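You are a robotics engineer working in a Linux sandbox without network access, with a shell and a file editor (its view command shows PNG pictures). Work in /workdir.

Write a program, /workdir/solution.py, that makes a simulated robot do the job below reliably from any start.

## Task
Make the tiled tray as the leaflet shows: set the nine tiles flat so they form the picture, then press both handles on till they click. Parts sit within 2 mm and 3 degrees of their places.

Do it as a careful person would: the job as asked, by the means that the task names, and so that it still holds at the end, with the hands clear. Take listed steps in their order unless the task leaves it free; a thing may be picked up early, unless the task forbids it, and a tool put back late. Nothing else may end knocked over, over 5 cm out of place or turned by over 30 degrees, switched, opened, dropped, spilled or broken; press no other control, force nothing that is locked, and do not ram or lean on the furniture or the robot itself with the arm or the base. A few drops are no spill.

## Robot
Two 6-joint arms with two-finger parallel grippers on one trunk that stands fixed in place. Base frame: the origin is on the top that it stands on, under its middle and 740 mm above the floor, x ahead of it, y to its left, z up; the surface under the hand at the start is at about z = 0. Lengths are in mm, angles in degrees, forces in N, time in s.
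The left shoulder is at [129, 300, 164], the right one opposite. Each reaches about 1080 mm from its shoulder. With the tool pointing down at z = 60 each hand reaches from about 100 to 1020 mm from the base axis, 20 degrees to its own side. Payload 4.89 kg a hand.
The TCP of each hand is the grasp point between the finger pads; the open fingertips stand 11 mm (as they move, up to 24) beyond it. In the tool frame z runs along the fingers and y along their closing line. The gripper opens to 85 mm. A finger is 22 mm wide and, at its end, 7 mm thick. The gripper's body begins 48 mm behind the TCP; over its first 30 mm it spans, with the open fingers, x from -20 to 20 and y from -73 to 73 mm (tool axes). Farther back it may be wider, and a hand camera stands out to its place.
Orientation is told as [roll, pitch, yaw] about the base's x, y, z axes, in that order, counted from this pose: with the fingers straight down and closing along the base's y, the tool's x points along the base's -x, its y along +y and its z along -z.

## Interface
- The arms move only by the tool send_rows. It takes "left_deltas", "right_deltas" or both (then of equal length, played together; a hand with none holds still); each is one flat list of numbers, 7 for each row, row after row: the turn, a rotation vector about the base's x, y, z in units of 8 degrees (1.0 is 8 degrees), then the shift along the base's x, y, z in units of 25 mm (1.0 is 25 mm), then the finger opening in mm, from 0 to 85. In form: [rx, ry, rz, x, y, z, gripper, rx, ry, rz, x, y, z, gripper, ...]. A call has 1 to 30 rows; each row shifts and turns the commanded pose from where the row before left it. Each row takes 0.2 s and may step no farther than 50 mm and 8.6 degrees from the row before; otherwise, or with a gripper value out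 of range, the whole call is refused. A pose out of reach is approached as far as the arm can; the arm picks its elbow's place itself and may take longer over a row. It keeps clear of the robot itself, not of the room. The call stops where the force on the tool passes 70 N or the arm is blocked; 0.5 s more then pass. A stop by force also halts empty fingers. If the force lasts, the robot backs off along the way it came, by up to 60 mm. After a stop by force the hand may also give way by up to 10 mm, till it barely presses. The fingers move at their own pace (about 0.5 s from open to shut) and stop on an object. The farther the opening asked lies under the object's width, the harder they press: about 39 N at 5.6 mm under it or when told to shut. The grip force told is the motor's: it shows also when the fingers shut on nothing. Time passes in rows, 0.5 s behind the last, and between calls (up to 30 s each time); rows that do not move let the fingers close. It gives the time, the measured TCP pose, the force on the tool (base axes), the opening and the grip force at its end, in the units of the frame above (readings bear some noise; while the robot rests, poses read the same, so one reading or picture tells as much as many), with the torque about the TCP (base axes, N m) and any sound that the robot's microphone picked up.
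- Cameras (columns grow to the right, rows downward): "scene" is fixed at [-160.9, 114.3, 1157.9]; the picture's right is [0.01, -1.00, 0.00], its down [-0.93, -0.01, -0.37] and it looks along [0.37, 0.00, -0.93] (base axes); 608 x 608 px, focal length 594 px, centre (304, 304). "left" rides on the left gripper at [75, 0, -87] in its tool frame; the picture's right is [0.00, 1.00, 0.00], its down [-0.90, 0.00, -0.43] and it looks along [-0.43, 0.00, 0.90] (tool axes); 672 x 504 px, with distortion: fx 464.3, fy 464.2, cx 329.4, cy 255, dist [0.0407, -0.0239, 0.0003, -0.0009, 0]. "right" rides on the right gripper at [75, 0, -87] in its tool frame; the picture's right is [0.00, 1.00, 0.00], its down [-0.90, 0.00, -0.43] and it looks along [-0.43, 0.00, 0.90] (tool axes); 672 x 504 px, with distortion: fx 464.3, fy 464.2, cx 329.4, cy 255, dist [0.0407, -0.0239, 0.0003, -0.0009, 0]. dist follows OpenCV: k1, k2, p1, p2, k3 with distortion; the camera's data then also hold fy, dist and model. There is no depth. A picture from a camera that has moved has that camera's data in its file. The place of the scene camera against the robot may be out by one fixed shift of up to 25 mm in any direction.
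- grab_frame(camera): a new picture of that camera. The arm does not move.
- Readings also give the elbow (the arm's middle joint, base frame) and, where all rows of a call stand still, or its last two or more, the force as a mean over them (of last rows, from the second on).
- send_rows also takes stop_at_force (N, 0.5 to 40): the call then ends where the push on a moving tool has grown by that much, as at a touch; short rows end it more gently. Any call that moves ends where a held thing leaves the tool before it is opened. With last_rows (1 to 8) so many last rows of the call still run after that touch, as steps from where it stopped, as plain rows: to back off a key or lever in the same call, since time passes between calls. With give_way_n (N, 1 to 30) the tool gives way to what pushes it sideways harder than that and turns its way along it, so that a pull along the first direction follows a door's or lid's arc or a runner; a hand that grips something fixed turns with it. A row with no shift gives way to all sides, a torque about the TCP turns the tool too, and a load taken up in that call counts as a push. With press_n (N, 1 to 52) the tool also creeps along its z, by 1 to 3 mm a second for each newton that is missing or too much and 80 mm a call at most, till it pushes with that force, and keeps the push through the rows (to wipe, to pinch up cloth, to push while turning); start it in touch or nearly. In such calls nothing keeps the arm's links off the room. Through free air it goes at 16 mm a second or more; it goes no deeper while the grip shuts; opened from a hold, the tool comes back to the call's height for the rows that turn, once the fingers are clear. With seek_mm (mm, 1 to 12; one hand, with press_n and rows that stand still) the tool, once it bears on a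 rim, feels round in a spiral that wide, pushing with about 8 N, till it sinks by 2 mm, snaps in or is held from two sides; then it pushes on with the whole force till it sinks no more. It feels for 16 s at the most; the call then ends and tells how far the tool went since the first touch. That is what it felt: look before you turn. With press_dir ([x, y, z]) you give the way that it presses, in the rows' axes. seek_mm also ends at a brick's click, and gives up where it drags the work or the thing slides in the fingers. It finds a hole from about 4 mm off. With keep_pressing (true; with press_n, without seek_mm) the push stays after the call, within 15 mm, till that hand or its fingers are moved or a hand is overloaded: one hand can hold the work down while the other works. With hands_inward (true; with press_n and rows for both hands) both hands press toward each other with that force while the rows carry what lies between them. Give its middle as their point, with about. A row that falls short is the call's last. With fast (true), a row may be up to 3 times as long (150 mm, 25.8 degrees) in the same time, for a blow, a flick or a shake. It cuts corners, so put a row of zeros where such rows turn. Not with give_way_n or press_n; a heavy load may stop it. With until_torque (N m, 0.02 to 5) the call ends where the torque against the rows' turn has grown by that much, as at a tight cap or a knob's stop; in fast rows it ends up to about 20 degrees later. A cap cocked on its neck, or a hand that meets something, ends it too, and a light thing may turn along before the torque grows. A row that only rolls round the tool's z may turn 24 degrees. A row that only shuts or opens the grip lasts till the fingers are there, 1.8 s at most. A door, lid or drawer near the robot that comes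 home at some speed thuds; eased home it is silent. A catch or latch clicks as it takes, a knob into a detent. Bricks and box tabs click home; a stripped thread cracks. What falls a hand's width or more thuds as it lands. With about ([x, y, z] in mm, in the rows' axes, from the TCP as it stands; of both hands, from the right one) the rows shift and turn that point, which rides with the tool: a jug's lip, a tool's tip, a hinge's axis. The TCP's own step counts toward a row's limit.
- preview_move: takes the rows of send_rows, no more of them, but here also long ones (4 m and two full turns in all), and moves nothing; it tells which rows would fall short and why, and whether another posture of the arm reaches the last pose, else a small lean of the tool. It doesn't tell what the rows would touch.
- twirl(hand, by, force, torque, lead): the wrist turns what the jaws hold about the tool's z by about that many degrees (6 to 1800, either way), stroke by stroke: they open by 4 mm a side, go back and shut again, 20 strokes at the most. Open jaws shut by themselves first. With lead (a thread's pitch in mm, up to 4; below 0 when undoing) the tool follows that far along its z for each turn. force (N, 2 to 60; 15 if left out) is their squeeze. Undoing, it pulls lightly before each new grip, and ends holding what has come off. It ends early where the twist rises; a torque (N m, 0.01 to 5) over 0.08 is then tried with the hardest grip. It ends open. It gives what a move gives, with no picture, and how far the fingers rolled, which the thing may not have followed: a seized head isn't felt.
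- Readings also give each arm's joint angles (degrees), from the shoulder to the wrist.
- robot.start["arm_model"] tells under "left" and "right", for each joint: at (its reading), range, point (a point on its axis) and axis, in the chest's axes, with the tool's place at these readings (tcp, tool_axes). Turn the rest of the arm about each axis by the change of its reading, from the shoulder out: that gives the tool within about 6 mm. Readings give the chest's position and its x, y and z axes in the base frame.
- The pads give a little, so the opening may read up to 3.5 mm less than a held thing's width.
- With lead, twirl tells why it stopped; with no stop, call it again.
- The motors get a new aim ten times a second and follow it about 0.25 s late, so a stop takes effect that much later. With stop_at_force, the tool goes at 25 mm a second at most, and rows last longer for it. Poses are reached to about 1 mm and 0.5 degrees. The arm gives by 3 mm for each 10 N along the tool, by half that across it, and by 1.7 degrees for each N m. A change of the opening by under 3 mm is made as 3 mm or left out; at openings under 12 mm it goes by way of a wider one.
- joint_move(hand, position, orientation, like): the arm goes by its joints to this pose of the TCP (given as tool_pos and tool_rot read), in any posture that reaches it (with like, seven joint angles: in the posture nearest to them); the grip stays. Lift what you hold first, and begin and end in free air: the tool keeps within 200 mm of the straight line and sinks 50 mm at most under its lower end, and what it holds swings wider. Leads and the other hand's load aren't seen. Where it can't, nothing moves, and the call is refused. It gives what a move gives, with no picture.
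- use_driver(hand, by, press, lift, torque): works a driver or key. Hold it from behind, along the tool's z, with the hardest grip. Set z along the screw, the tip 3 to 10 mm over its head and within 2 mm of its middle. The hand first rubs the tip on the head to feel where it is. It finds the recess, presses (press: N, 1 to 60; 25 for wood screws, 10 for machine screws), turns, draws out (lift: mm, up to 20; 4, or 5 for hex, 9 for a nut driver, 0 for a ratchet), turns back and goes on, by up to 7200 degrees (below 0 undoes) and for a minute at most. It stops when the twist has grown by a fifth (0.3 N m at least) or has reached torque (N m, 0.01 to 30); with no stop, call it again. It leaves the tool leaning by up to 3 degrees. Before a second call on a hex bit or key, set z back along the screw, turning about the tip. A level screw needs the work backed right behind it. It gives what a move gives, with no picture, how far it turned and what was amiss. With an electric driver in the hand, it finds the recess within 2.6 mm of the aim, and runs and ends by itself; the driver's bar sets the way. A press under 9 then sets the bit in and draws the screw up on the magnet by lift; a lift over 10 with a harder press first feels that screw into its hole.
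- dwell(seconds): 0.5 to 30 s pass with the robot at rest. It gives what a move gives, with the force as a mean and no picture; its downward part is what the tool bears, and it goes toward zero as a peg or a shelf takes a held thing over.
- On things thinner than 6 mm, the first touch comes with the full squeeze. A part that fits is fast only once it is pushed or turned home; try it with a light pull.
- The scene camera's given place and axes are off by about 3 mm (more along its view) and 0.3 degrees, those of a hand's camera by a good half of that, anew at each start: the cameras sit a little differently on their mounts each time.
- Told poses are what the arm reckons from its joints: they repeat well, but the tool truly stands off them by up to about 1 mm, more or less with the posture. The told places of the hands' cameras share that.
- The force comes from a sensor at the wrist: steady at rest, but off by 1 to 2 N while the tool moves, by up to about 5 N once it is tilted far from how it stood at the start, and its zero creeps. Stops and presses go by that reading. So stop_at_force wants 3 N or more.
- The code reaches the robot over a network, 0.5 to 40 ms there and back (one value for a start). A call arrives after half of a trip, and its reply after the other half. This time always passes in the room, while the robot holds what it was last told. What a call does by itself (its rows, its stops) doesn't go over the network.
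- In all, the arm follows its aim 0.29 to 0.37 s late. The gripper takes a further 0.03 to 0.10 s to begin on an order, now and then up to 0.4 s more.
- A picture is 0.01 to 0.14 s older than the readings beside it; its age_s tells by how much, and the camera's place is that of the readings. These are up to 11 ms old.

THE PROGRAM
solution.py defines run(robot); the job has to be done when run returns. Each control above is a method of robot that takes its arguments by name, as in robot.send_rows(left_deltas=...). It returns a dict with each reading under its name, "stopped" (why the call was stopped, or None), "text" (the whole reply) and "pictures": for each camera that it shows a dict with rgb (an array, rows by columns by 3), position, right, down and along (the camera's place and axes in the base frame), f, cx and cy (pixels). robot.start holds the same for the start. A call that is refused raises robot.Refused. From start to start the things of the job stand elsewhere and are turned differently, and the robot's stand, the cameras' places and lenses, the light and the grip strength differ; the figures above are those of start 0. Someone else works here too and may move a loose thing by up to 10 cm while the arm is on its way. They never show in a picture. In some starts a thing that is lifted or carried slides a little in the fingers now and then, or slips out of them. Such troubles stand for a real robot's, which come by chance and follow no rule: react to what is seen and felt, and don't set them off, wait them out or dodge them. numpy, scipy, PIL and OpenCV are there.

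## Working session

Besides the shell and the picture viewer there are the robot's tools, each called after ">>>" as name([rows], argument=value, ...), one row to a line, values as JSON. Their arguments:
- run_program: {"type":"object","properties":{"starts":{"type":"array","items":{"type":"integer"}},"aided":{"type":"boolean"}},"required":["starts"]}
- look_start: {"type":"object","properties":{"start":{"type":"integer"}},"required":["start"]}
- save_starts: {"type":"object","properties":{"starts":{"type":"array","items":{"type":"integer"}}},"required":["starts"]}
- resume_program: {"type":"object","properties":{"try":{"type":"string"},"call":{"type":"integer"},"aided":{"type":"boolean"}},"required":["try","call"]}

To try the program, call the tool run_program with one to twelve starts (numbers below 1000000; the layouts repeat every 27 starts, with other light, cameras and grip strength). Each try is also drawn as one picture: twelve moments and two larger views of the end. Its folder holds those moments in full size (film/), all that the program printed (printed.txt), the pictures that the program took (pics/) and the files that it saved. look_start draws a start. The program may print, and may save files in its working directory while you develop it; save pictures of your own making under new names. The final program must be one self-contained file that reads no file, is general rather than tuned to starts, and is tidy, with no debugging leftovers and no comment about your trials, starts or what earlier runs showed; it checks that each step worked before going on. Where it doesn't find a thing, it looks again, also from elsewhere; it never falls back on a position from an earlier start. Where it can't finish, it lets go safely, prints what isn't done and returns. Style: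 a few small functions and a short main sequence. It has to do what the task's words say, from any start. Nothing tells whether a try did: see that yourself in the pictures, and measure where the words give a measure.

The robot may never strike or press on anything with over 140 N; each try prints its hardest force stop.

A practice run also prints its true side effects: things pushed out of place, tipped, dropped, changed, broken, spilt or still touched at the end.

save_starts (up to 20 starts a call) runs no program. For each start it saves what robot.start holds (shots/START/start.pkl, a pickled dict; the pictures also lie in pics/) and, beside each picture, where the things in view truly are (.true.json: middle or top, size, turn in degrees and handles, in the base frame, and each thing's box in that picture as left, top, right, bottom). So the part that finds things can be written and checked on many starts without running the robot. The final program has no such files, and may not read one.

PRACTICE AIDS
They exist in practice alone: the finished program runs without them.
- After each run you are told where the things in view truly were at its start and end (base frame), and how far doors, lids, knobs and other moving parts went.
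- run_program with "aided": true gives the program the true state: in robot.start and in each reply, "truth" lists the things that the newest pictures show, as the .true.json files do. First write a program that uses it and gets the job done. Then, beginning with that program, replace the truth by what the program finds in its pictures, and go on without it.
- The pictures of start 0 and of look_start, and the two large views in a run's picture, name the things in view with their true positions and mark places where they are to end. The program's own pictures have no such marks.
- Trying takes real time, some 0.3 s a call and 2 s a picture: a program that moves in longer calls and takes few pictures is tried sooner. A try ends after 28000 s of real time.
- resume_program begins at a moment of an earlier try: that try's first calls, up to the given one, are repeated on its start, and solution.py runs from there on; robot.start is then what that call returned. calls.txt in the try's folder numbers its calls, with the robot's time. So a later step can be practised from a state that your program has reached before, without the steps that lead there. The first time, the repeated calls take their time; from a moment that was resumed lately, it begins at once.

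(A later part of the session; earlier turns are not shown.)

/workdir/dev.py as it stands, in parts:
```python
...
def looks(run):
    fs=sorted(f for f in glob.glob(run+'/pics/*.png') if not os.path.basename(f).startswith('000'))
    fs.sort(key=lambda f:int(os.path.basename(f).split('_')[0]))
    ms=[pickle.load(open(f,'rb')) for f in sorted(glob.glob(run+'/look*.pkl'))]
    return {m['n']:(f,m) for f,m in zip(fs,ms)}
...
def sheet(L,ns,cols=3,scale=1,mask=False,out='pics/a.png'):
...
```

```bash
cd /workdir && cat src/c_arm.py && cat src/d_cell.py
```

```text
# ---------------------------------------------------------------- arms

FINGERS_DOWN = np.diag([-1.0, 1.0, -1.0, 1.0])
WRIST_BACK, WRIST_ASIDE, WRIST_LINK = 242.0, 134.0, 100.0
CAMERA_AT, CAMERA_LEAN = np.array([75.0, 0.0, -87.0]), 25.5


class Setback(Exception):
    """A step did not work; the job looks again and retries."""


def tool_frame(pose):
    return frame(*pose) @ FINGERS_DOWN


def hand_pose(tool):
    yaw, pitch = np.arctan2(-tool[0, 1], tool[1, 1]), np.arctan2(tool[2, 0], -tool[2, 2])
    return np.r_[tool[:3, 3], np.degrees([yaw, pitch])]


def raised(pose, height):
    return pose + [0, 0, height, 0, 0]


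def backed(pose, distance):
    """The pose drawn back along the fingers."""
    return pose - np.r_[tool_frame(pose)[:3, 2], 0, 0] * distance


def aimed(point, distance, yaw, pitch):
    """The pose that has a point in the middle of the hand camera's picture."""
    eye = np.asarray(point) - tool_frame([0, 0, 0, yaw, pitch - CAMERA_LEAN])[:3, 2] * distance
    return np.r_[eye - apply(tool_frame([0, 0, 0, yaw, pitch]), CAMERA_AT), yaw, pitch]


def filled(low, high, spacing=7):
    axes = [np.linspace(a, b, int(np.ceil((b - a) / spacing)) + 1) for a, b in zip(low, high)]
    return np.array(list(itertools.product(*axes)))


def hand_points(opening):
    """Points that fill the fingers, the gripper's body, the camera and the wrist, in the tool frame."""
    finger = np.concatenate([filled(*box) for box in finger_boxes(opening)])
    shaft = filled((-50, -50, -290), (50, 50, -80), 12.5)
    shaft = shaft[np.hypot(*shaft[:, :2].T) <= np.where(shaft[:, 2] < -150, 50, 38)]
    return np.r_[finger, finger * [1, -1, 1], filled((-20, -73, -78), (20, 73, -48), 15), shaft,
                 filled(CAMERA_AT - 24, CAMERA_AT + 24, 16)]


def subdivided(path, step, turn=8.0):
    poses = [path[0]]
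    for a, b in zip(path, path[1:]):
        count = max(np.linalg.norm(b[:3] - a[:3]) / step, np.linalg.norm(b[3:] - a[3:]) / turn, 1)
        poses += list(np.linspace(a, b, int(np.ceil(count)) + 1)[1:])
    return poses


class Arm:
    def __init__(self, robot, name, readings):
        self.robot, self.name, self.readings = robot, name, readings
        self.side = 1 if name == "left" else -1
        self.base = np.add(readings["arm_model"][name]["point"][0], readings["chest position"])[:2]
        self.opening, self.mounting, self.board, self.parked = 85.0, None, None, False

    def reading(self, what):
        return np.array(self.readings[f"{self.name}_{what}"], float)

    @property
    def tool(self):
        return frame(*self.reading("tool_pos"), *self.reading("tool_rot")[::-1]) @ FINGERS_DOWN

    @property
    def pose(self):
        joints = self.reading("joint angles")
        return self.wound(hand_pose(self.tool), self.side * (joints[-1] - joints[0]))

    @property
    def gap(self):
        return float(self.reading("finger_gap"))

    def wrist(self, pose):
        """Bearing and distance of the wrist from the arm's base."""
        x, y = backed(pose, WRIST_BACK)[:2] - self.base
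        return self.side * (wrap(self.side * np.degrees(np.arctan2(y, x)) - 20) + 20), np.hypot(x, y)

    def heading(self, pose):
        """The way the arm points, which is the yaw at which the last joint is in its middle."""
        bearing, distance = self.wrist(pose)
        return bearing + self.side * np.degrees(np.arcsin(WRIST_ASIDE / max(distance, WRIST_ASIDE)))

    def wound(self, pose, near=None):
        near = self.heading(pose) if near is None else near
        return np.r_[pose[:3], near + wrap(pose[3] - near), pose[4]]

    def twist(self, pose):
        return abs(wrap(pose[3] - self.heading(pose)))

    def may_reach(self, pose):
        return 235 < self.wrist(pose)[1] < 900 and self.twist(pose) < 168

    def around(self, bearing, distance, z, yaw, pitch):
        """The pose that has the wrist at this bearing and distance from the arm's base."""
        wrist = self.base + distance * np.array([np.cos(np.radians(bearing)), np.sin(np.radians(bearing))])
        return np.r_[backed(np.r_[wrist, 0, yaw, pitch], -WRIST_BACK)[:2], z, yaw, pitch]

    def upright(self, outward, distance, z):
        """Fingers down and untwisted, at a bearing counted outward from straight ahead."""
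        pose = self.around(self.side * outward, distance, z, 0, 0)
        return np.r_[pose[:3], self.heading(pose), 0]

    def arc(self, start, goal):
        """Poses that swing the wrist round the arm's base."""
        a, b = (np.r_[self.wrist(pose), pose[2:]] for pose in (start, goal))
        count = int(np.clip(max(abs(b - a)[[0, 3, 4]] / [20, 45, 20]) + 2, 2, 8))
        return [self.around(*between) for between in np.linspace(a, b, count)[1:]]

    def wrist_points(self, pose):
        """Points under the joint housing that stands off the wrist."""
        heading = np.radians(self.heading(pose))
        outward = self.side * np.array([-np.sin(heading), np.cos(heading), 0])
        link = self.side * np.cross(outward, tool_frame(pose)[:3, 2])
        joint = backed(pose, WRIST_BACK)[:3] + WRIST_LINK * link / np.linalg.norm(link)
        return (joint + np.outer([0, 60, 127], outward)[:, None] + corners((-35, -35, -50), (35, 35, 0))).reshape(-1, 3)

    def rows(self, path):
        tools = [self.tool] + [tool_frame(pose) for pose in path]
        return [[*Rotation.from_matrix(b[:3, :3] @ a[:3, :3].T).as_rotvec(degrees=True) / 8,
                 *(b - a)[:3, 3] / 25, self.opening] for a, b in zip(tools, tools[1:])]

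    def can_follow(self, path):
        try:
            reply = self.robot.preview_move(**{f"{self.name}_deltas": np.ravel(self.rows(path)).tolist()})
        except self.robot.Refused:
            return False
        return "fall short" not in reply["text"]

    def send(self, rows, **options):
        """Play rows; tells whether they were stopped."""
        self.parked = False
        for i in range(0, len(rows), 30):
            deltas = np.ravel(rows[i:i + 30]).tolist()
            self.readings = self.robot.send_rows(**{f"{self.name}_deltas": deltas}, **options)
            if self.readings["stopped"]:
                return True
        return False

    def still(self, count):
        return [[0, 0, 0, 0, 0, 0, self.opening]] * count

    def follow(self, path, step=45.0):
        stopped = self.send(self.rows(subdivided([self.pose, *path], step)[1:]) + self.still(1))
        if stopped or np.linalg.norm(self.pose[:3] - path[-1][:3]) > 15:
            raise Setback(f"the {self.name} arm stopped on its way: {self.readings['stopped']}")

    def settle(self, pose, within=0.3):
        """Go to a pose nearby, and correct what the joints fell short."""
        for _ in range(5):
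            self.follow([pose], step=15)
            if np.linalg.norm(self.pose[:3] - pose[:3]) < within:
                break

    def feel(self, pose, force=4.0, step=1.5):
        """Creep toward a pose; tells whether something was touched."""
        return self.send(self.rows(subdivided([self.pose, pose], step)[1:]), stop_at_force=force)

    def grip(self, opening):
        self.opening = float(opening)
        self.send(self.still(3))

    def look(self):
        picture = self.robot.grab_frame(camera=self.name)["pictures"][self.name]
        return View(picture, self.tool, self.gap, np.eye(4) if self.mounting is None else self.mounting)


# ---------------------------------------------------------------- the bench

HANDLES = ["first handle", "second handle"]
HIGH = 370.0

# Bearings outward from straight ahead, and distances from an arm's base, to look down from.
SURVEY = [(30, 320), (-15, 340), (-45, 520), (-70, 320)]
WIDER_SURVEY = [(70, 300), (20, 540), (-15, 520), (-45, 250), (-60, 640), (-85, 450), (-95, 280)]


def body(name, place):
    return handle_body(place) if name in HANDLES else tile_body(place)


def middle(name, place):
    return place @ frame(z=HANDLE_HEIGHT / 2) if name in HANDLES else place


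class Bench:
    """What is known of the table and the parts on it, and the arms' ways among them."""

    def __init__(self, robot):
        self.arms = [Arm(robot, name, robot.start) for name in ("right", "left")]
        self.things, self.done, self.board = {}, set(), None
        self.green = np.zeros(MAP_POINTS.shape[:2], bool)
        self.bare = np.uint8(MAP_POINTS[..., 0] < 200)

    def heights(self, margin, without=()):
        """A map of how high things stand.  What isn't known to be low is taken for tall."""
        bare = cv2.morphologyEx(self.bare | self.green, cv2.MORPH_CLOSE, np.ones((13, 13), np.uint8))
        inside = cv2.distanceTransform(1 - bare, cv2.DIST_L2, 3) * MAP_STEP
        heights = np.minimum(inside * (2.0 if margin < 8 else 6.0), 275)
        heights[MAP_POINTS[..., 0] > max(MAP_POINTS[self.green][:, 0].max(initial=0), 650)] = 2000
        bodies = [body(name, place) for name, place in self.things.items() if name not in without]
        if self.board is not None and "board" not in without:
            bodies.append(apply(self.board, corners([*-BOARD / 2, 0], [*BOARD / 2, PEG_TOP])))
        for points in sorted(bodies, key=lambda points: points[:, 2].max()):
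            fill_hull(heights, on_map(points), points[:, 2].max())
        for centre, radius in [(arm.base, 84) for arm in self.arms] + [((0, 0), 52)]:
            cv2.circle(heights, tuple(on_map(centre).astype(int).tolist()), int(radius / MAP_STEP), 50, -1)
        size = 2 * int(margin / MAP_STEP) + 1
        return cv2.dilate(heights, cv2.getStructuringElement(cv2.MORPH_ELLIPSE, (size, size)))

    def clear(self, arm, path, heights, points):
        """Whether points that ride with the tool, and the wrist, pass over everything on the map."""
        for pose in subdivided(path, 10):
            world = np.r_[apply(tool_frame(pose), points), arm.wrist_points(pose)]
            column, row = np.clip(np.round(on_map(world)).astype(int), 0, np.array(heights.shape[::-1]) - 1).T
            if (world[:, 2] < np.where(heights[row, column] > 0, heights[row, column] + 3, -3)).any():
                return False
        return True

    def ways(self, arm, start, goal, heights, points):
        """Clear paths between two poses, lowest and shortest first."""
        for detour, lift in itertools.product((False, True), (0, 25, 60, 150, 300)):
            z = min(min(start[2], goal[2]) + lift, HIGH)
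            stops = [raised(pose, max(z - pose[2], 0)) for pose in (start, goal)]
            if detour:
                stops.insert(1, arm.upright(-25, 400, max(stops[0][2], stops[1][2])))
            path = [stops[0]] + [pose for a, b in zip(stops, stops[1:]) for pose in arm.arc(a, b)] + [goal]
            if self.clear(arm, path, heights, points):
                yield path

    def travel(self, arm, goals, load=np.zeros((0, 3)), without=()):
        """Take the hand to the first of these poses that it can get to; tells whether it did."""
        heights, points = self.heights(5, without), np.r_[hand_points(arm.opening), load]
        for goal in filter(arm.may_reach, goals):
            for path in self.ways(arm, arm.pose, arm.wound(goal), heights, points):
                if arm.can_follow(path):
                    arm.follow(path)
                    return True
        return False

    def use(self, arm):
        """Swing the other arm back, out of this one's way."""
        other = self.arms[1 - self.arms.index(arm)]
        if not other.parked:
            other.parked = self.travel(other, [other.upright(outward, 480, HIGH) for outward in (125, 90, 50)])

    def look_down(self, arm, point, distance):
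        """A view of a point from above, or None if the arm can't get there."""
        heading = arm.heading(np.r_[point, 0, 0])
        poses = [aimed(point, distance, heading + turn, pitch)
                 for pitch, turn in itertools.product((CAMERA_LEAN, 0), (0, -arm.side * 50, arm.side * 50))]
        return arm.look() if self.travel(arm, poses) else None

    def take_in(self, view, scores):
        """Note the bare table and the loose parts that a view shows."""
        self.green |= view.sample(view.green * view.open, MAP_POINTS) > 0.8
        tiles = find_tiles(view, [name for name in CELLS if name not in self.done])
        seen = list(tiles.items())
        for name, place in self.things.items():
            if name in self.done:
                view.hide(body(name, place))
        for place, _ in tiles.values():
            view.hide(tile_body(place))
        for place, score in find_handles(view):
            loose = [name for name in HANDLES if name not in self.done]
            same = [name for name in loose if name in self.things
                    and apart(middle(name, place), middle(name, self.things[name])) < 40]
            unknown = [name for name in loose if name not in self.things]
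            self.note((same + unknown + sorted(loose, key=lambda name: scores.get(name, 0)))[:1], place, score, scores)
        for name, (place, score) in seen:
            self.note([name], place, score, scores)

    def note(self, names, place, score, scores):
        for name in names:
            if score > scores.get(name, 0):
                self.things[name], scores[name] = place, score
                self.mark_bare(body(name, place), 30)

    def mark_bare(self, points, margin):
        around = points[:, None] + corners((-margin, -margin, 0), (margin, margin, 0))
        fill_hull(self.bare, on_map(around.reshape(-1, 3)), 1)

    def missing(self):
        names = [name for name in [*CELLS, *HANDLES] if name not in self.things]
        return names + ["board"] * (self.board is None)

    def survey(self):
        """Look over the table with both hands, more widely while something is missing."""
        scores, wood = {}, np.zeros_like(self.green)
        for spots in SURVEY, WIDER_SURVEY:
            for arm in sorted(self.arms, key=lambda arm: arm.parked):
                for outward, distance in spots:
                    if spots is WIDER_SURVEY and not self.missing():
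                        return
                    self.use(arm)
                    view = self.look_down(arm, [*arm.upright(outward, distance, 0)[:2], 0], 460)
                    if view:
                        wood |= view.sample(view.wood * view.open, MAP_POINTS + [0, 0, BOARD_TOP]) > 0.5
                        self.take_in(view, scores)
                    if self.board is None and (spots is WIDER_SURVEY or (outward, distance) == spots[-1]):
                        self.board = find_board(wood, self.green)
        
    def calibrate(self, arm):
        """Find how the hand's camera truly sits, from views of the board from several sides."""
        centre = self.board[:3, 3] + [0, 0, BOARD_TOP]
        heading, shots = arm.heading(np.r_[centre, 0, 0]), []
        for distance, turn, pitch in (300, 0, 25), (290, 95, 25), (210, 140, 0), (210, 0, 5), (210, -140, 0), (290, -95, 25):
            poses = [aimed(centre, distance + more, heading + turn * part, pitch) for more in (0, 60) for part in (1, 0.6)]
            if self.travel(arm, poses):
                view = arm.look()
                shots.append((view, fit_board(view, self.board, reach=12)[1]))
        shots = [(view, edges) for view, edges in shots if len(edges[0]) > 40]

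        def misfit(x):
            mounting, board = frame(*x[:3], *x[3:6] / 8), nudged(self.board, [*x[6:8], 0, x[8] / 2, 0, 0])
            errors = [edge_misfit(view, board, edges, view.told @ mounting) - x[9] for view, edges in shots]
            return np.concatenate(errors + [0.4 * x[:6], 4 * x[9:]])

        x = solve(misfit, 10)
        if len(shots) < 3 or misfit(x).std() > 0.5:
            self.board = None
            raise Setback("the views of the board don't agree")
        arm.mounting = frame(*x[:3], *x[3:6] / 8)
        self.board = arm.board = nudged(self.board, [*x[6:8], 0, x[8] / 2, 0, 0])

    def measure_board(self, arm):
        """Fix the board's place as this arm sees it, from above."""
        if arm.mounting is None:
            return self.calibrate(arm)
        view = self.look_down(arm, self.board[:3, 3], 310)
        if view is None:
            raise Setback("the board can't be looked at")
        board, edges = fit_board(view, self.board)
        if len(edges[0]) < 100:
            self.board = None
            raise Setback("the board isn't where it was")
        self.board = arm.board = board
```

```bash
cd /workdir && cat src/e_job.py && cat src/z_debug.py && cat dev.py && ls runs && ls
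```

```text
# ---------------------------------------------------------------- moving parts

LOOK_BACK = 55.0


class Grip:
    """A way to hold a part: the tool's frame in the part's, the part's width there, and a cost."""

    def __init__(self, tool, width, cost=0.0):
        self.tool, self.width, self.cost = tool, width, cost
        self.opening = width + (14 if width > 30 else 20)


def grip_from_above(place, point, yaw, lean, width, cost):
    """The grip that puts the lowest corner of the fingertips at the height of a point."""
    tips = np.r_[point[:2], point[2] + 11 * abs(np.sin(np.radians(lean))), yaw, lean]
    return Grip(np.linalg.inv(place) @ tool_frame(backed(tips, tip_length(width))), width, cost)


def load_points(name, grip):
    if name in HANDLES:
        return apply(np.linalg.inv(grip), filled((-54, -9, 0), (54, 9, HANDLE_HEIGHT), 14))
    return apply(np.linalg.inv(grip), filled((-25, -25, -TILE_HEIGHT), (25, 25, 0), 12.5))


def plan(bench, name, grips, goals, hover, onto=()):
    """An arm, a grip and a goal that let the part be carried from where it is to that goal."""
    place = bench.things[name]
    tight, roomy = bench.heights(3, [name]), bench.heights(12, [name])
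    ground = bench.heights(3, [name, *onto]) if onto else roomy
    options = {arm: [] for arm in bench.arms}
    for arm, grip in itertools.product(bench.arms, grips):
        pick, points = arm.wound(hand_pose(place @ grip.tool)), hand_points(grip.opening)
        down = [backed(pick, LOOK_BACK), pick]
        if arm.may_reach(pick) and bench.clear(arm, down, tight, points):
            cost = grip.cost + 1.5 * (not bench.clear(arm, down, roomy, points)) + arm.parked
            cost += (arm.twist(pick) / 160) ** 4 + max(arm.wrist(pick)[1] - 700, 0) / 100
            options[arm].append((cost, grip, pick))
    for arm in sorted(bench.arms, key=lambda arm: min((option[0] for option in options[arm]), default=0)):
        for _, grip, pick in sorted(options[arm], key=lambda option: option[0]):
            points = np.r_[hand_points(grip.opening), load_points(name, grip.tool)]
            puts = ((goal, arm.wound(hand_pose(goal @ grip.tool))) for goal in goals(arm, grip))
            puts = ((goal, put) for goal, put in puts if arm.may_reach(put)
                    and bench.clear(arm, [put, raised(put, hover)], ground, points))
            puts = list(itertools.islice(puts, 6))
            if not puts:
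                continue
            bench.use(arm)
            above = backed(pick, LOOK_BACK)
            ways = bench.ways(arm, arm.pose, above, bench.heights(5), hand_points(grip.opening))
            there = next((way + [pick] for way in ways if arm.can_follow(way + [pick])), None)
            for goal, put in puts if there else []:
                for way in bench.ways(arm, backed(pick, 30), raised(put, hover), tight, points):
                    if arm.can_follow(there + way + [put]):
                        return arm, grip, goal
    return None


def sight(view, name, place):
    """The part's frame if the view shows it resting at about that place."""
    if name in HANDLES:
        place, score = fit_handle(view, place, FLAT)
        return place if score > HANDLE_SCORE else None
    place, score = fit_tile(view, name, place, FLAT)
    return place if score > TILE_SCORE else None


def pick_up(bench, arm, name, grip):
    """Look at the part from close by, grip it and lift it.  Gives the tool's frame in the part's."""
    arm.opening = grip.opening
    for _ in range(3):
        expected = bench.things[name]
        if not bench.travel(arm, [backed(hand_pose(expected @ grip.tool), LOOK_BACK)]):
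            raise Setback(f"no way to the {name}")
        place = sight(arm.look(), name, expected)
        if place is None:
            raise Setback(f"the {name} isn't where it was")
        bench.things[name] = place
        if apart(place, expected) < 10:
            break
    pose = arm.wound(hand_pose(place @ grip.tool), arm.pose[3])
    clearance = apply(tool_frame(pose), hand_points(grip.opening))[:, 2].min()
    arm.settle(backed(pose, 14), within=0.6)
    if name in CELLS:
        touched = arm.feel(raised(pose, -clearance - 3), step=2)
        error = arm.pose[2] - (pose[2] - clearance)
        if not touched or abs(error) > 2.5:
            raise Setback(f"the fingers didn't come down beside the {name}")
        pose = raised(pose, error)
    elif arm.feel(pose, step=2):
        raise Setback(f"the fingers didn't come down beside the {name}")
    arm.settle(pose, within=0.4)
    arm.grip(grip.width - 8)
    held = np.linalg.inv(place) @ arm.tool
    if not -4.5 < arm.gap - grip.width < 2:
        raise Setback(f"the fingers didn't close on the {name}")
    arm.follow([backed(arm.pose, 30)], step=10)
    return held


def carry(bench, arm, name, grip, held, goal, hover):
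    if not bench.travel(arm, [raised(hand_pose(goal @ held), hover)], load_points(name, held), [name]):
        raise Setback(f"no way to carry the {name}")
    if arm.gap < grip.width - 6:
        raise Setback(f"the {name} slipped out")


def let_go(arm, grip, rise=45):
    arm.grip(grip.width + 8)
    arm.follow([backed(arm.pose, rise)], step=15)


def free_spots(bench, name, arm):
    """Places on the bare table that both suit this arm and leave room for the fingers, best first."""
    room = cv2.distanceTransform(np.uint8(bench.green & (bench.heights(3, [name]) == 0)), cv2.DIST_L2, 3) * MAP_STEP
    points, room = MAP_POINTS[::15, ::15, :2].reshape(-1, 2), room[::15, ::15].ravel()
    own, nearest = np.linalg.norm(points - arm.base, axis=1), [np.linalg.norm(points - a.base, axis=1) for a in bench.arms]
    good = (room > 48) & (np.min(nearest, 0) > 280) & (own < 750) & (points[:, 0] > 150)
    cost = np.linalg.norm(points - bench.things[name][:2, 3], axis=1) / 400 + np.maximum(90 - room, 0) / 20 + own / 800
    return points[good][np.argsort(cost[good])][:40]


def set_down(bench, name, grips, rest, turns):
    """Move a part to a free spot, resting as told, with the tool turned by one of `turns` from the arm."""
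    def goals(arm, grip):
        for spot, turn in itertools.product(free_spots(bench, name, arm), turns):
            yaw = arm.heading(np.r_[spot, 0, 0, 0]) + turn - hand_pose(rest @ grip.tool)[3]
            yield frame(*spot, 0, yaw) @ rest

    found = plan(bench, name, grips, goals, hover=25)
    if not found:
        return False
    arm, grip, goal = found
    if arm.mounting is None:
        bench.calibrate(arm)
    held = pick_up(bench, arm, name, grip)
    carry(bench, arm, name, grip, held, goal, hover=25)
    bench.things[name] = goal
    arm.feel(raised(arm.pose, -32), step=2)
    let_go(arm, grip, LOOK_BACK)
    return True


LEANS = (0, 15, -15, 30, -30, 45, 55)


# ---------------------------------------------------------------- setting tiles

def tile_grips(bench, name):
    """Upright grips on the tile's upper edge.  Where a finger will come over a neighbour, they are shallower."""
    place, grips = bench.things[name], []
    for quarter in range(4):
        across = np.array([(0, 1), (1, 0)][quarter % 2])
        hemmed = any(CELLS[other] in (tuple(CELLS[name] + across), tuple(CELLS[name] - across))
                     for other in bench.done & set(CELLS))
        point = place[:3, 3] - [0, 0, 3.5 if hemmed else 5.3]
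        grips.append(grip_from_above(place, point, yaw_of(place) + 90 * quarter, 0, TILE, 2 * hemmed))
    return grips


def bring_tile_out(bench, name):
    """Move a tile that no upright hand can take to its pocket out to a better spot."""
    place = bench.things[name]
    grips = [grip_from_above(place, place[:3, 3] - [0, 0, 8.5], yaw_of(place) + 90 * quarter, lean, TILE, abs(lean) / 30)
             for quarter, lean in itertools.product(range(4), LEANS)]
    if not set_down(bench, name, grips, frame(z=TILE_HEIGHT), (0, 45, -45, 135, -135)):
        raise Setback(f"no arm can take the {name}")


def set_tile(bench, name):
    found = plan(bench, name, tile_grips(bench, name), lambda arm, grip: [pocket(bench.board, name)],
                 hover=25, onto=["board", *bench.done])
    if not found:
        return bring_tile_out(bench, name)
    arm, grip, _ = found
    if arm.board is not bench.board:
        bench.measure_board(arm)
    held = pick_up(bench, arm, name, grip)
    carry(bench, arm, name, grip, held, pocket(bench.board, name), hover=25)
    view = arm.look()
    loose, score = fit_tile(view, name, arm.tool @ np.linalg.inv(held), FREE)
    tile, score = fit_tile(view, name, arm.tool @ np.linalg.inv(held), FLAT)
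    view.hide(tile_body(tile))
    board, edges = fit_board(view, bench.board, 3)
    print("  HELD", name, "prior", show(held), "flat", show(np.linalg.inv(tile) @ arm.tool), "free", show(np.linalg.inv(loose) @ arm.tool), round(score, 3))
    print("  BOARD", show(np.linalg.inv(bench.board) @ board), len(edges[0]), np.unique(edges[1], axis=0).tolist())
    pose = arm.wound(hand_pose(pocket(board, name) @ np.linalg.inv(tile) @ arm.tool), arm.pose[3])
    arm.settle(raised(pose, 6.5))
    touched = arm.feel(raised(pose, -2), step=1)
    print("  DOWN", touched, arm.pose - pose, arm.reading("force"))
    let_go(arm, grip, 40)
    view = arm.look()
    for axes in FLAT, FREE:
        tile, score = fit_tile(view, name, pocket(board, name), axes)
        print("  SEAT", show(np.linalg.inv(pocket(board, name)) @ tile), round(score, 3))
    bench.things[name] = pocket(board, name)
    bench.done.add(name)


# ---------------------------------------------------------------- fitting handles

def bar_grips(place, leans, offsets=(0,)):
    """Grips from above across the bar."""
    grips = []
    for offset, turn, lean in itertools.product(offsets, (0, 180), leans):
        point = apply(place, [offset, 0, HANDLE_HEIGHT - BAR[2] / 2])
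        point[2] = max(point[2] - 9, 1.5)
        grips.append(grip_from_above(place, point, yaw_of(place) + turn, lean, BAR[1], abs(lean) / 30 + abs(offset) / 30))
    return grips


def post_grips():
    """Grips on a post of a lying handle, slanted so that they still clear the table once it stands."""
    tool = frame(roll=-70) @ frame(0, -12, 1.8 + tip_length(18), yaw=90) @ FINGERS_DOWN
    return [Grip(frame(x) @ tool, 2 * POST_RADIUS) for x in (POST_X, -POST_X)]


def bring_handle_out(bench, name):
    """Move a handle as it rests to a spot and a turn that suit the arm better."""
    place = bench.things[name]
    rest = rest_of(place)
    grips = bar_grips(place, LEANS, (0, 22, -22))
    if not set_down(bench, name, grips, RESTS[rest], (90, -90, 45, -45, 0)):
        raise Setback(f"no arm can take the {name}")


def stand_up(bench, name):
    if not set_down(bench, name, post_grips(), RESTS["standing"], (0, 25, -25, 50, -50)):
        bring_handle_out(bench, name)


def pegs(board, end, turn=90):
    """The frame of a handle that is home at one end of the board."""
    return board @ frame(end * PEG_X, 0, BOARD_TOP, turn)


def press_on(bench, name, end):
    found = plan(bench, name, bar_grips(bench.things[name], [0]),
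                 lambda arm, grip: [pegs(bench.board, end, turn) for turn in (90, -90)],
                 hover=30, onto=["board", *CELLS])
    if not found:
        return bring_handle_out(bench, name)
    arm, grip, goal = found
    seat = np.linalg.inv(bench.board) @ goal
    if arm.board is not bench.board:
        bench.measure_board(arm)
    held = pick_up(bench, arm, name, grip)
    carry(bench, arm, name, grip, held, bench.board @ seat, hover=30)
    view = arm.look()
    loose, score2 = fit_handle(view, arm.tool @ np.linalg.inv(held), FREE, (1.2, 0.5))
    handle, score = fit_handle(view, arm.tool @ np.linalg.inv(held), FLAT, (1.2, 0.5))
    view.hide(handle_body(handle))
    board, edges = fit_board(view, bench.board, 3)
    print("  HELD", name, "prior", show(held), "flat", show(np.linalg.inv(handle) @ arm.tool), "free", show(np.linalg.inv(loose) @ arm.tool), round(score, 3), round(score2, 3))
    print("  BOARD", show(np.linalg.inv(bench.board) @ board), len(edges[0]), np.unique(edges[1], axis=0).tolist())
    pose = arm.wound(hand_pose(board @ seat @ held), arm.pose[3])
    arm.settle(raised(pose, 12.5))
    touched = arm.feel(raised(pose, -2), step=1)
    print("  DOWN", touched, arm.pose - pose, arm.reading("force"), arm.readings.get("sound"))
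    for force in 10, 20, 30, 40, 50:
        arm.send(arm.still(10), press_n=force)
        print("  PRESS", force, arm.pose - pose, arm.reading("force"), [line for line in arm.readings["text"].splitlines() if not line.startswith(("left", "right", "chest"))])
    let_go(arm, grip, 50)
    view = arm.look()
    for axes in FLAT, FREE:
        handle, score = fit_handle(view, board @ seat, axes)
        print("  SEAT", show(np.linalg.inv(board @ seat) @ handle), round(score, 3))
    bench.things[name] = board @ seat
    bench.done.add(name)


def run(robot):
    bench = Bench(robot)
    for arm in bench.arms:
        arm.follow([raised(arm.pose, max(HIGH - arm.pose[2], 0))])
    bench.survey()
    report(bench)
    bench.mark_bare(apply(bench.board, corners([*-BOARD / 2, 0], [*BOARD / 2, 0])), 30)
    for name in CELLS:
        while name not in bench.done:
            set_tile(bench, name)
    for name, end in zip(HANDLES, (1, -1)):
        while name not in bench.done:
            if rest_of(bench.things[name]) == "standing":
                press_on(bench, name, end)
            else:
                stand_up(bench, name)


# ======== DEBUG
import time, pickle
np.set_printoptions(precision=2,suppress=True,linewidth=200)
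def show(T): return np.round(np.r_[T[:3,3],Rotation.from_matrix(T[:3,:3]).as_euler('xyz',degrees=True)[::-1]],2)
def report(bench):
    print('board',None if bench.board is None else show(bench.board))
    for n,p in bench.things.items(): print('  ',n,show(p))
    cv2.imwrite('map.png',np.uint8(np.dstack([np.clip(bench.heights(3)*3,0,255),bench.green*120,bench.bare*60])).transpose(1,0,2)[::-1,::-1])
_count={'prev':0,'look':0}
def _wrap(owner,name,fmt):
    f=getattr(owner,name) if owner else globals()[name]
    def g(*a,**k):
        r=f(*a,**k); s=fmt(r,*a,**k)
        if s: print(s)
        return r
    if owner: setattr(owner,name,g)
    else: globals()[name]=g
def _prev(r,arm,path): _count['prev']+=1
_wrap(Arm,'can_follow',_prev)
_look=Arm.look
def _dlook(arm):
    _count['look']+=1
    v=_look(arm)
    pickle.dump(dict(n=_count['look'],arm=arm.name,tool=arm.tool,gap=arm.gap,mounting=arm.mounting,told=v.told),open('look%03d.pkl'%_count['look'],'wb'))
    return v
Arm.look=_dlook
_wrap(None,'plan',lambda r,b,name,*a,**k: f"plan {name}: "+('none' if not r else f"{r[0].name} pick {hand_pose(b.things[name]@r[1].tool)} put {hand_pose(r[2]@r[1].tool)}")+f" previews {_count['prev']} looks {_count['look']} t {max(x.readings['t'] for x in b.arms)}")
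_wrap(Bench,'calibrate',lambda r,b,arm: f"calibrated {arm.name} {show(arm.mounting)} board {show(b.board)}")
_wrap(Bench,'measure_board',lambda r,b,arm: f"  board by {arm.name} {show(b.board)}")
_wrap(None,'pick_up',lambda r,b,arm,name,grip: f"  picked {name} at {show(b.things[name])} gap {arm.gap} dz {(r-grip.tool)[:3,3]}")
def _send(r,arm,*a,**k):
    x=[l for l in arm.readings['text'].splitlines() if not l.startswith(('left','right','chest','t:')) and 'changed by as much as was asked' not in l]
    if x: return f"   !! t {arm.readings['t']} {arm.name} {arm.pose} gap {arm.gap} {x}"
_wrap(Arm,'send',_send)
import json,pickle,glob,os,time,sys
exec(open('/workdir/src/a_head.py').read()); exec(open('/workdir/src/b_vision.py').read())
CAM=np.eye(4); CAM[:3,:3]=np.array([[0,1,0],[-.9028,0,-.4301],[-.4301,0,.9028]]).T; CAM[:3,3]=[75,0,-87]
def mkview(p,opening=85,mount=np.eye(4)):
    T=np.eye(4); T[:3,:3]=np.array([p['right'],p['down'],p['along']]).T; T[:3,3]=p['position']
    return View(p,T@np.linalg.inv(CAM),opening,mount)
def pk(f): return list(pickle.load(open(f,'rb'))['pictures'].values())[0]
def png(f):
    p=json.load(open(f[:-4]+'.json')); p['rgb']=cv2.imread(f)[...,::-1]; return p
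def show(T): return np.round(np.r_[T[:3,3],Rotation.from_matrix(T[:3,:3]).as_euler('xyz',degrees=True)[::-1]],2)
np.set_printoptions(precision=2,suppress=True,linewidth=160)
LAY=pickle.load(open('/workdir/layouts.pkl','rb'))
def looks(run):
    fs=sorted(f for f in glob.glob(run+'/pics/*.png') if not os.path.basename(f).startswith('000'))
    fs.sort(key=lambda f:int(os.path.basename(f).split('_')[0]))
    ms=[pickle.load(open(f,'rb')) for f in sorted(glob.glob(run+'/look*.pkl'))]
    return {m['n']:(f,m) for f,m in zip(fs,ms)}
def lview(L,n,mount=None):
    f,m=L[n]
    return View(png(f),m['tool'],m['gap'],mount if mount is not None else m['mounting'] if m['mounting'] is not None else np.eye(4))
def sheet(L,ns,cols=3,scale=1,mask=False,out='pics/a.png'):
    ims=[]
    for n in ns:
        im=cv2.imread(L[n][0])
        if mask:
            v=lview(L,n); e=cv2.Canny(np.uint8(v.open*255),50,100)>0; im[e]=(0,0,255)
        im=cv2.resize(im,None,fx=scale,fy=scale,interpolation=cv2.INTER_AREA)
        cv2.putText(im,str(n),(5,20),0,.7,(255,255,255),2); ims.append(im)
    while len(ims)%cols: ims.append(ims[0]*0)
    cv2.imwrite(out,np.vstack([np.hstack(ims[i:i+cols]) for i in range(0,len(ims),cols)]))
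003_start12
004_start0
005_start0
006_start0
009_start0
art.png
asm.py
build.sh
col.py
dev.py
explib.py
lay.py
lay2.py
layouts.pkl
pics
runs
shots
solution.py
src
start0
t1.py
t2.py
t3.py
vis.py
```

View /workdir/start0/pics/000_scene.png

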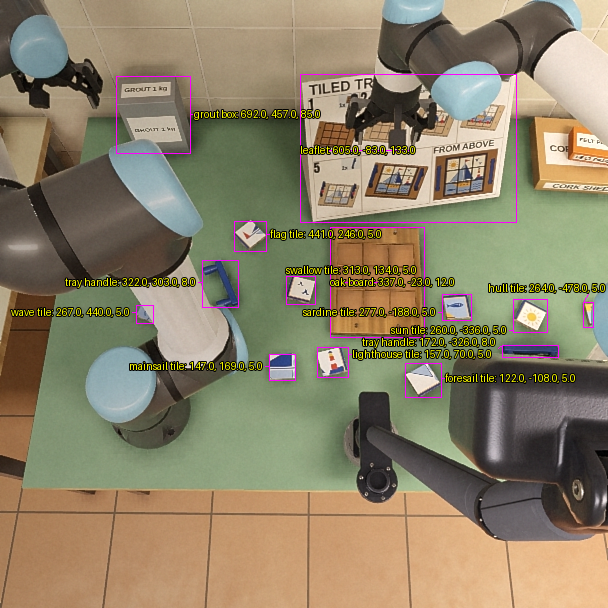

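```bash
cd /workdir && cat > t4.py <<'E'
exec(open('dev.py').read())
L=looks('runs/009_start0')
sheet(L,[15,16,17,19,25,28,31,39,40],3,0.7,True)
E
python3 t4.py; cat runs/009_start0/printed.txt | head -120; ls runs/009_start0
```

```text
board [ 341.  -23.    0. -180.    0.    0.]
   hull [ 267.08 -479.53   10.    -85.64    0.      0.  ]
   first handle [ 154.58 -326.16    9.91   89.33    0.     94.  ]
   sun [ 263.57 -336.9    10.   -120.56    0.      0.  ]
   sardine [ 279.48 -184.16   10.     95.52    0.      0.  ]
   swallow [314.92 137.21  10.    75.68   0.     0.  ]
   foresail [ 124.66 -108.48   10.     29.27    0.      0.  ]
   flag [442.75 248.79  10.    42.91   0.     0.  ]
   wave [268.26 441.36  10.   -18.42   0.     0.  ]
   second handle [314.58 324.94   9.91  24.17   0.    94.  ]
   mainsail [149.35 171.23  10.     2.63   0.     0.  ]
   lighthouse [159.67  72.87  10.   -75.37   0.     0.  ]
plan flag: left pick [442.75 248.79  25.5  -47.09   0.  ] put [341.  -77.5  39.5  90.    0. ] previews 12 looks 8 t 51.4
calibrated left [-1.75  0.8  -3.68 -0.25 -0.07  0.05] board [337.62 -22.66   0.   179.23   0.     0.  ]
  board by left [337.62 -22.66   0.   179.23   0.     0.  ]
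  picked flag at [442.3  246.66  10.    43.24   0.     0.  ] gap 49.9 dz [-0.25 -0.26  0.2 ]
  HELD flag prior [  -0.25   -0.26   15.7    89.86    0.1  -179.8 ] flat [   0.67    1.25   15.69   89.33    0.1  -179.8 ] free [   1.66    3.57   23.9    88.87   -6.82 -177.95] 0.932
  BOARD [ 0. -0.  0. -0.  0.  0.] 7 [[-1.0, 0.0, 0.0], [1.0, 0.0, 0.0]]
  DOWN True [ 0.3  -0.01  3.41 -0.06 -0.3 ] [-0.2  0.6  0. ]
  SEAT [ 0.37 -0.71  0.    0.04  0.    0.  ] 0.99
  SEAT [ 0.35 -1.75 -2.1  -0.01  0.03 -2.3 ] 0.991
plan sun: left pick [ 263.57 -336.9    25.5  -120.56    0.  ] put [391.38 -77.89  39.5  179.23   0.  ] previews 22 looks 17 t 100.9
  picked sun at [ 260.08 -336.05   10.   -120.45    0.      0.  ] gap 49.9 dz [ 1.17 -0.1   0.7 ]
  HELD sun prior [  1.17  -0.1   16.2  179.95   0.   179.9 ] flat [ -0.12   1.09  16.21 179.68  -0.   179.9 ] free [  0.28   1.14  15.85 179.67  -0.85 180.  ] 0.923
  BOARD [ 0.    0.03  0.   -0.11  0.    0.  ] 37 [[0.0, 1.0, 0.0]]
  DOWN True [ 0.52  0.52  4.09  0.11 -0.3 ] [-0.2 -0.2  0.3]
  SEAT [ 0.61 -0.3   0.   -0.21  0.    0.  ] 0.944
  SEAT [-1.03 -0.43  3.57 -0.35  4.98 -0.46] 0.97
plan swallow: left pick [ 314.92  137.21   25.5  -104.32    0.  ] put [282.39 -76.42  39.5   -0.77   0.  ] previews 26 looks 20 t 135.2
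  picked swallow at [313.68 134.62  10.    76.1    0.     0.  ] gap 49.9 dz [0.2  0.33 0.8 ]
  HELD swallow prior [   0.2     0.33   16.3    -0.1    -0.2  -179.8 ] flat [   2.3     1.03   16.32   -0.19   -0.2  -179.8 ] free [   1.99    1.05   15.99   -0.17   -0.72 -179.78] 0.963
  BOARD [-0.   -0.65  0.   -0.02  0.    0.  ] 35 [[0.0, 1.0, 0.0]]
  DOWN True [-0.07 -0.35  0.38  0.08  0.2 ] [-0.1  0.5  0.5]
  SEAT [0.33 0.25 0.   0.13 0.   0.  ] 0.99
  SEAT [0.59 0.21 0.69 0.07 0.96 0.04] 0.992
plan mainsail: left pick [149.35 171.23  25.5  -87.37   0.  ] put [337.62 -22.66  39.5   89.23   0.  ] previews 30 looks 23 t 161.1
  picked mainsail at [148.07 169.    10.     2.7    0.     0.  ] gap 49.9 dz [0.14 0.29 0.1 ]
  HELD mainsail prior [   0.14    0.29   15.6    90.1     0.1  -179.9 ] flat [   0.67    2.51   15.58   89.59    0.1  -179.9 ] free [   0.73    1.91   17.33   89.54   -3.38 -179.87] 0.969
  BOARD [0.26 0.11 0.   0.06 0.   0.  ] 39 [[-1.0, 0.0, 0.0], [0.0, -1.0, 0.0], [1.0, 0.0, 0.0]]
  DOWN True [ 0.44 -0.23  3.92 -0.18  0.1 ] [0.3 0.  1. ]
  SEAT [-0.09 -0.78  0.   -0.1   0.    0.  ] 0.989
  SEAT [-0.03 -0.41  2.02 -0.22  0.23  4.06] 0.989
plan foresail: left pick [ 124.66 -108.48   27.3   -60.73    0.  ] put [392.12 -23.39  41.3   89.23   0.  ] previews 34 looks 26 t 190.8
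  picked foresail at [ 122.93 -108.     10.     29.31    0.      0.  ] gap 49.9 dz [-0.12  0.06  0.9 ]
  HELD foresail prior [ -0.12   0.06  18.2   90.29   0.3  180.  ] flat [  0.97   2.29  18.19  89.95   0.3  180.  ] free [  1.4   15.21  26.86  89.65   5.13 177.83] 0.867
  BOARD [0.33 0.38 0.   0.04 0.   0.  ] 70 [[-1.0, 0.0, 0.0], [0.0, -1.0, 0.0]]
  DOWN True [ 0.42  0.51  3.41 -0.02  0.2 ] [-0.4  0.7  0.9]
  SEAT [ 0.39 -0.57  0.   -0.18  0.    0.  ] 0.979
  SEAT [ 0.62  1.12  2.45 -0.09 -0.59 -0.17] 0.979
plan lighthouse: left pick [159.67  72.87  27.3   14.63   0.  ] put [283.13 -21.92  41.3  -90.77   0.  ] previews 38 looks 29 t 220.9
  picked lighthouse at [158.52  70.99  10.   -75.09   0.     0.  ] gap 49.9 dz [-0.6  -0.27  0.4 ]
  HELD lighthouse prior [  -0.6    -0.27   17.7   -90.01   -0.1  -179.8 ] flat [   0.83    1.34   17.71  -90.18   -0.1  -179.8 ] free [   0.77    2.48   16.36  -90.26   -0.89 -179.35] 0.95
  BOARD [ 0.41  0.22  0.   -0.08  0.    0.  ] 32 [[0.0, 1.0, 0.0], [1.0, 0.0, 0.0]]
  DOWN True [-0.27  0.3   3.09  0.04 -0.1 ] [-0.4  0.2  0.2]
  SEAT [-0.02  0.17  0.    0.33  0.    0.  ] 0.975
  SEAT [-0.22 -1.33  3.04 -0.04 -3.67  0.61] 0.991
plan hull: none previews 40 looks 32 t 252.0
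plan hull: right pick [ 267.49 -484.9    24.44  -85.64   15.  ] put [ 282.07 -604.97   24.44  -67.39   15.  ] previews 43 looks 32 t 263.8
calibrated right [-0.3   0.04 -0.4  -0.1   0.04  0.26] board [338.17 -24.22   0.   179.16   0.     0.  ]
  picked hull at [ 264.83 -478.82   10.    -85.53    0.      0.  ] gap 49.9 dz [ 1.02  0.07 -1.34]
plan hull: right pick [ 280.   -600.     25.5  -157.39    0.  ] put [338.96  30.27  39.5   89.16   0.  ] previews 53 looks 39 t 317.8
Traceback (most recent call last):
  File "solution.py", line 1102, in run
    set_tile(bench, name)
    ~~~~~~~~^^^^^^^^^^^^^
  File "solution.py", line 999, in set_tile
    held = pick_up(bench, arm, name, grip)
  File "solution.py", line 1123, in g
    r=f(*a,**k); s=fmt(r,*a,**k)
  File "solution.py", line 898, in pick_up
    raise Setback(f"the {name} isn't where it was")
<run_path>.Setback: the hull isn't where it was
calls.txt
film
film.png
look001.pkl
look002.pkl
look003.pkl
look004.pkl
look005.pkl
look006.pkl
look007.pkl
look008.pkl
look009.pkl
look010.pkl
look011.pkl
look012.pkl
look013.pkl
look014.pkl
look015.pkl
look016.pkl
look017.pkl
look018.pkl
look019.pkl
look020.pkl
look021.pkl
look022.pkl
look023.pkl
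look024.pkl
look025.pkl
look026.pkl
look027.pkl
look028.pkl
look029.pkl
look030.pkl
look031.pkl
look032.pkl
look033.pkl
look034.pkl
look035.pkl
look036.pkl
look037.pkl
look038.pkl
look039.pkl
look040.pkl
map.png
pics
printed.txt
solution.py
```

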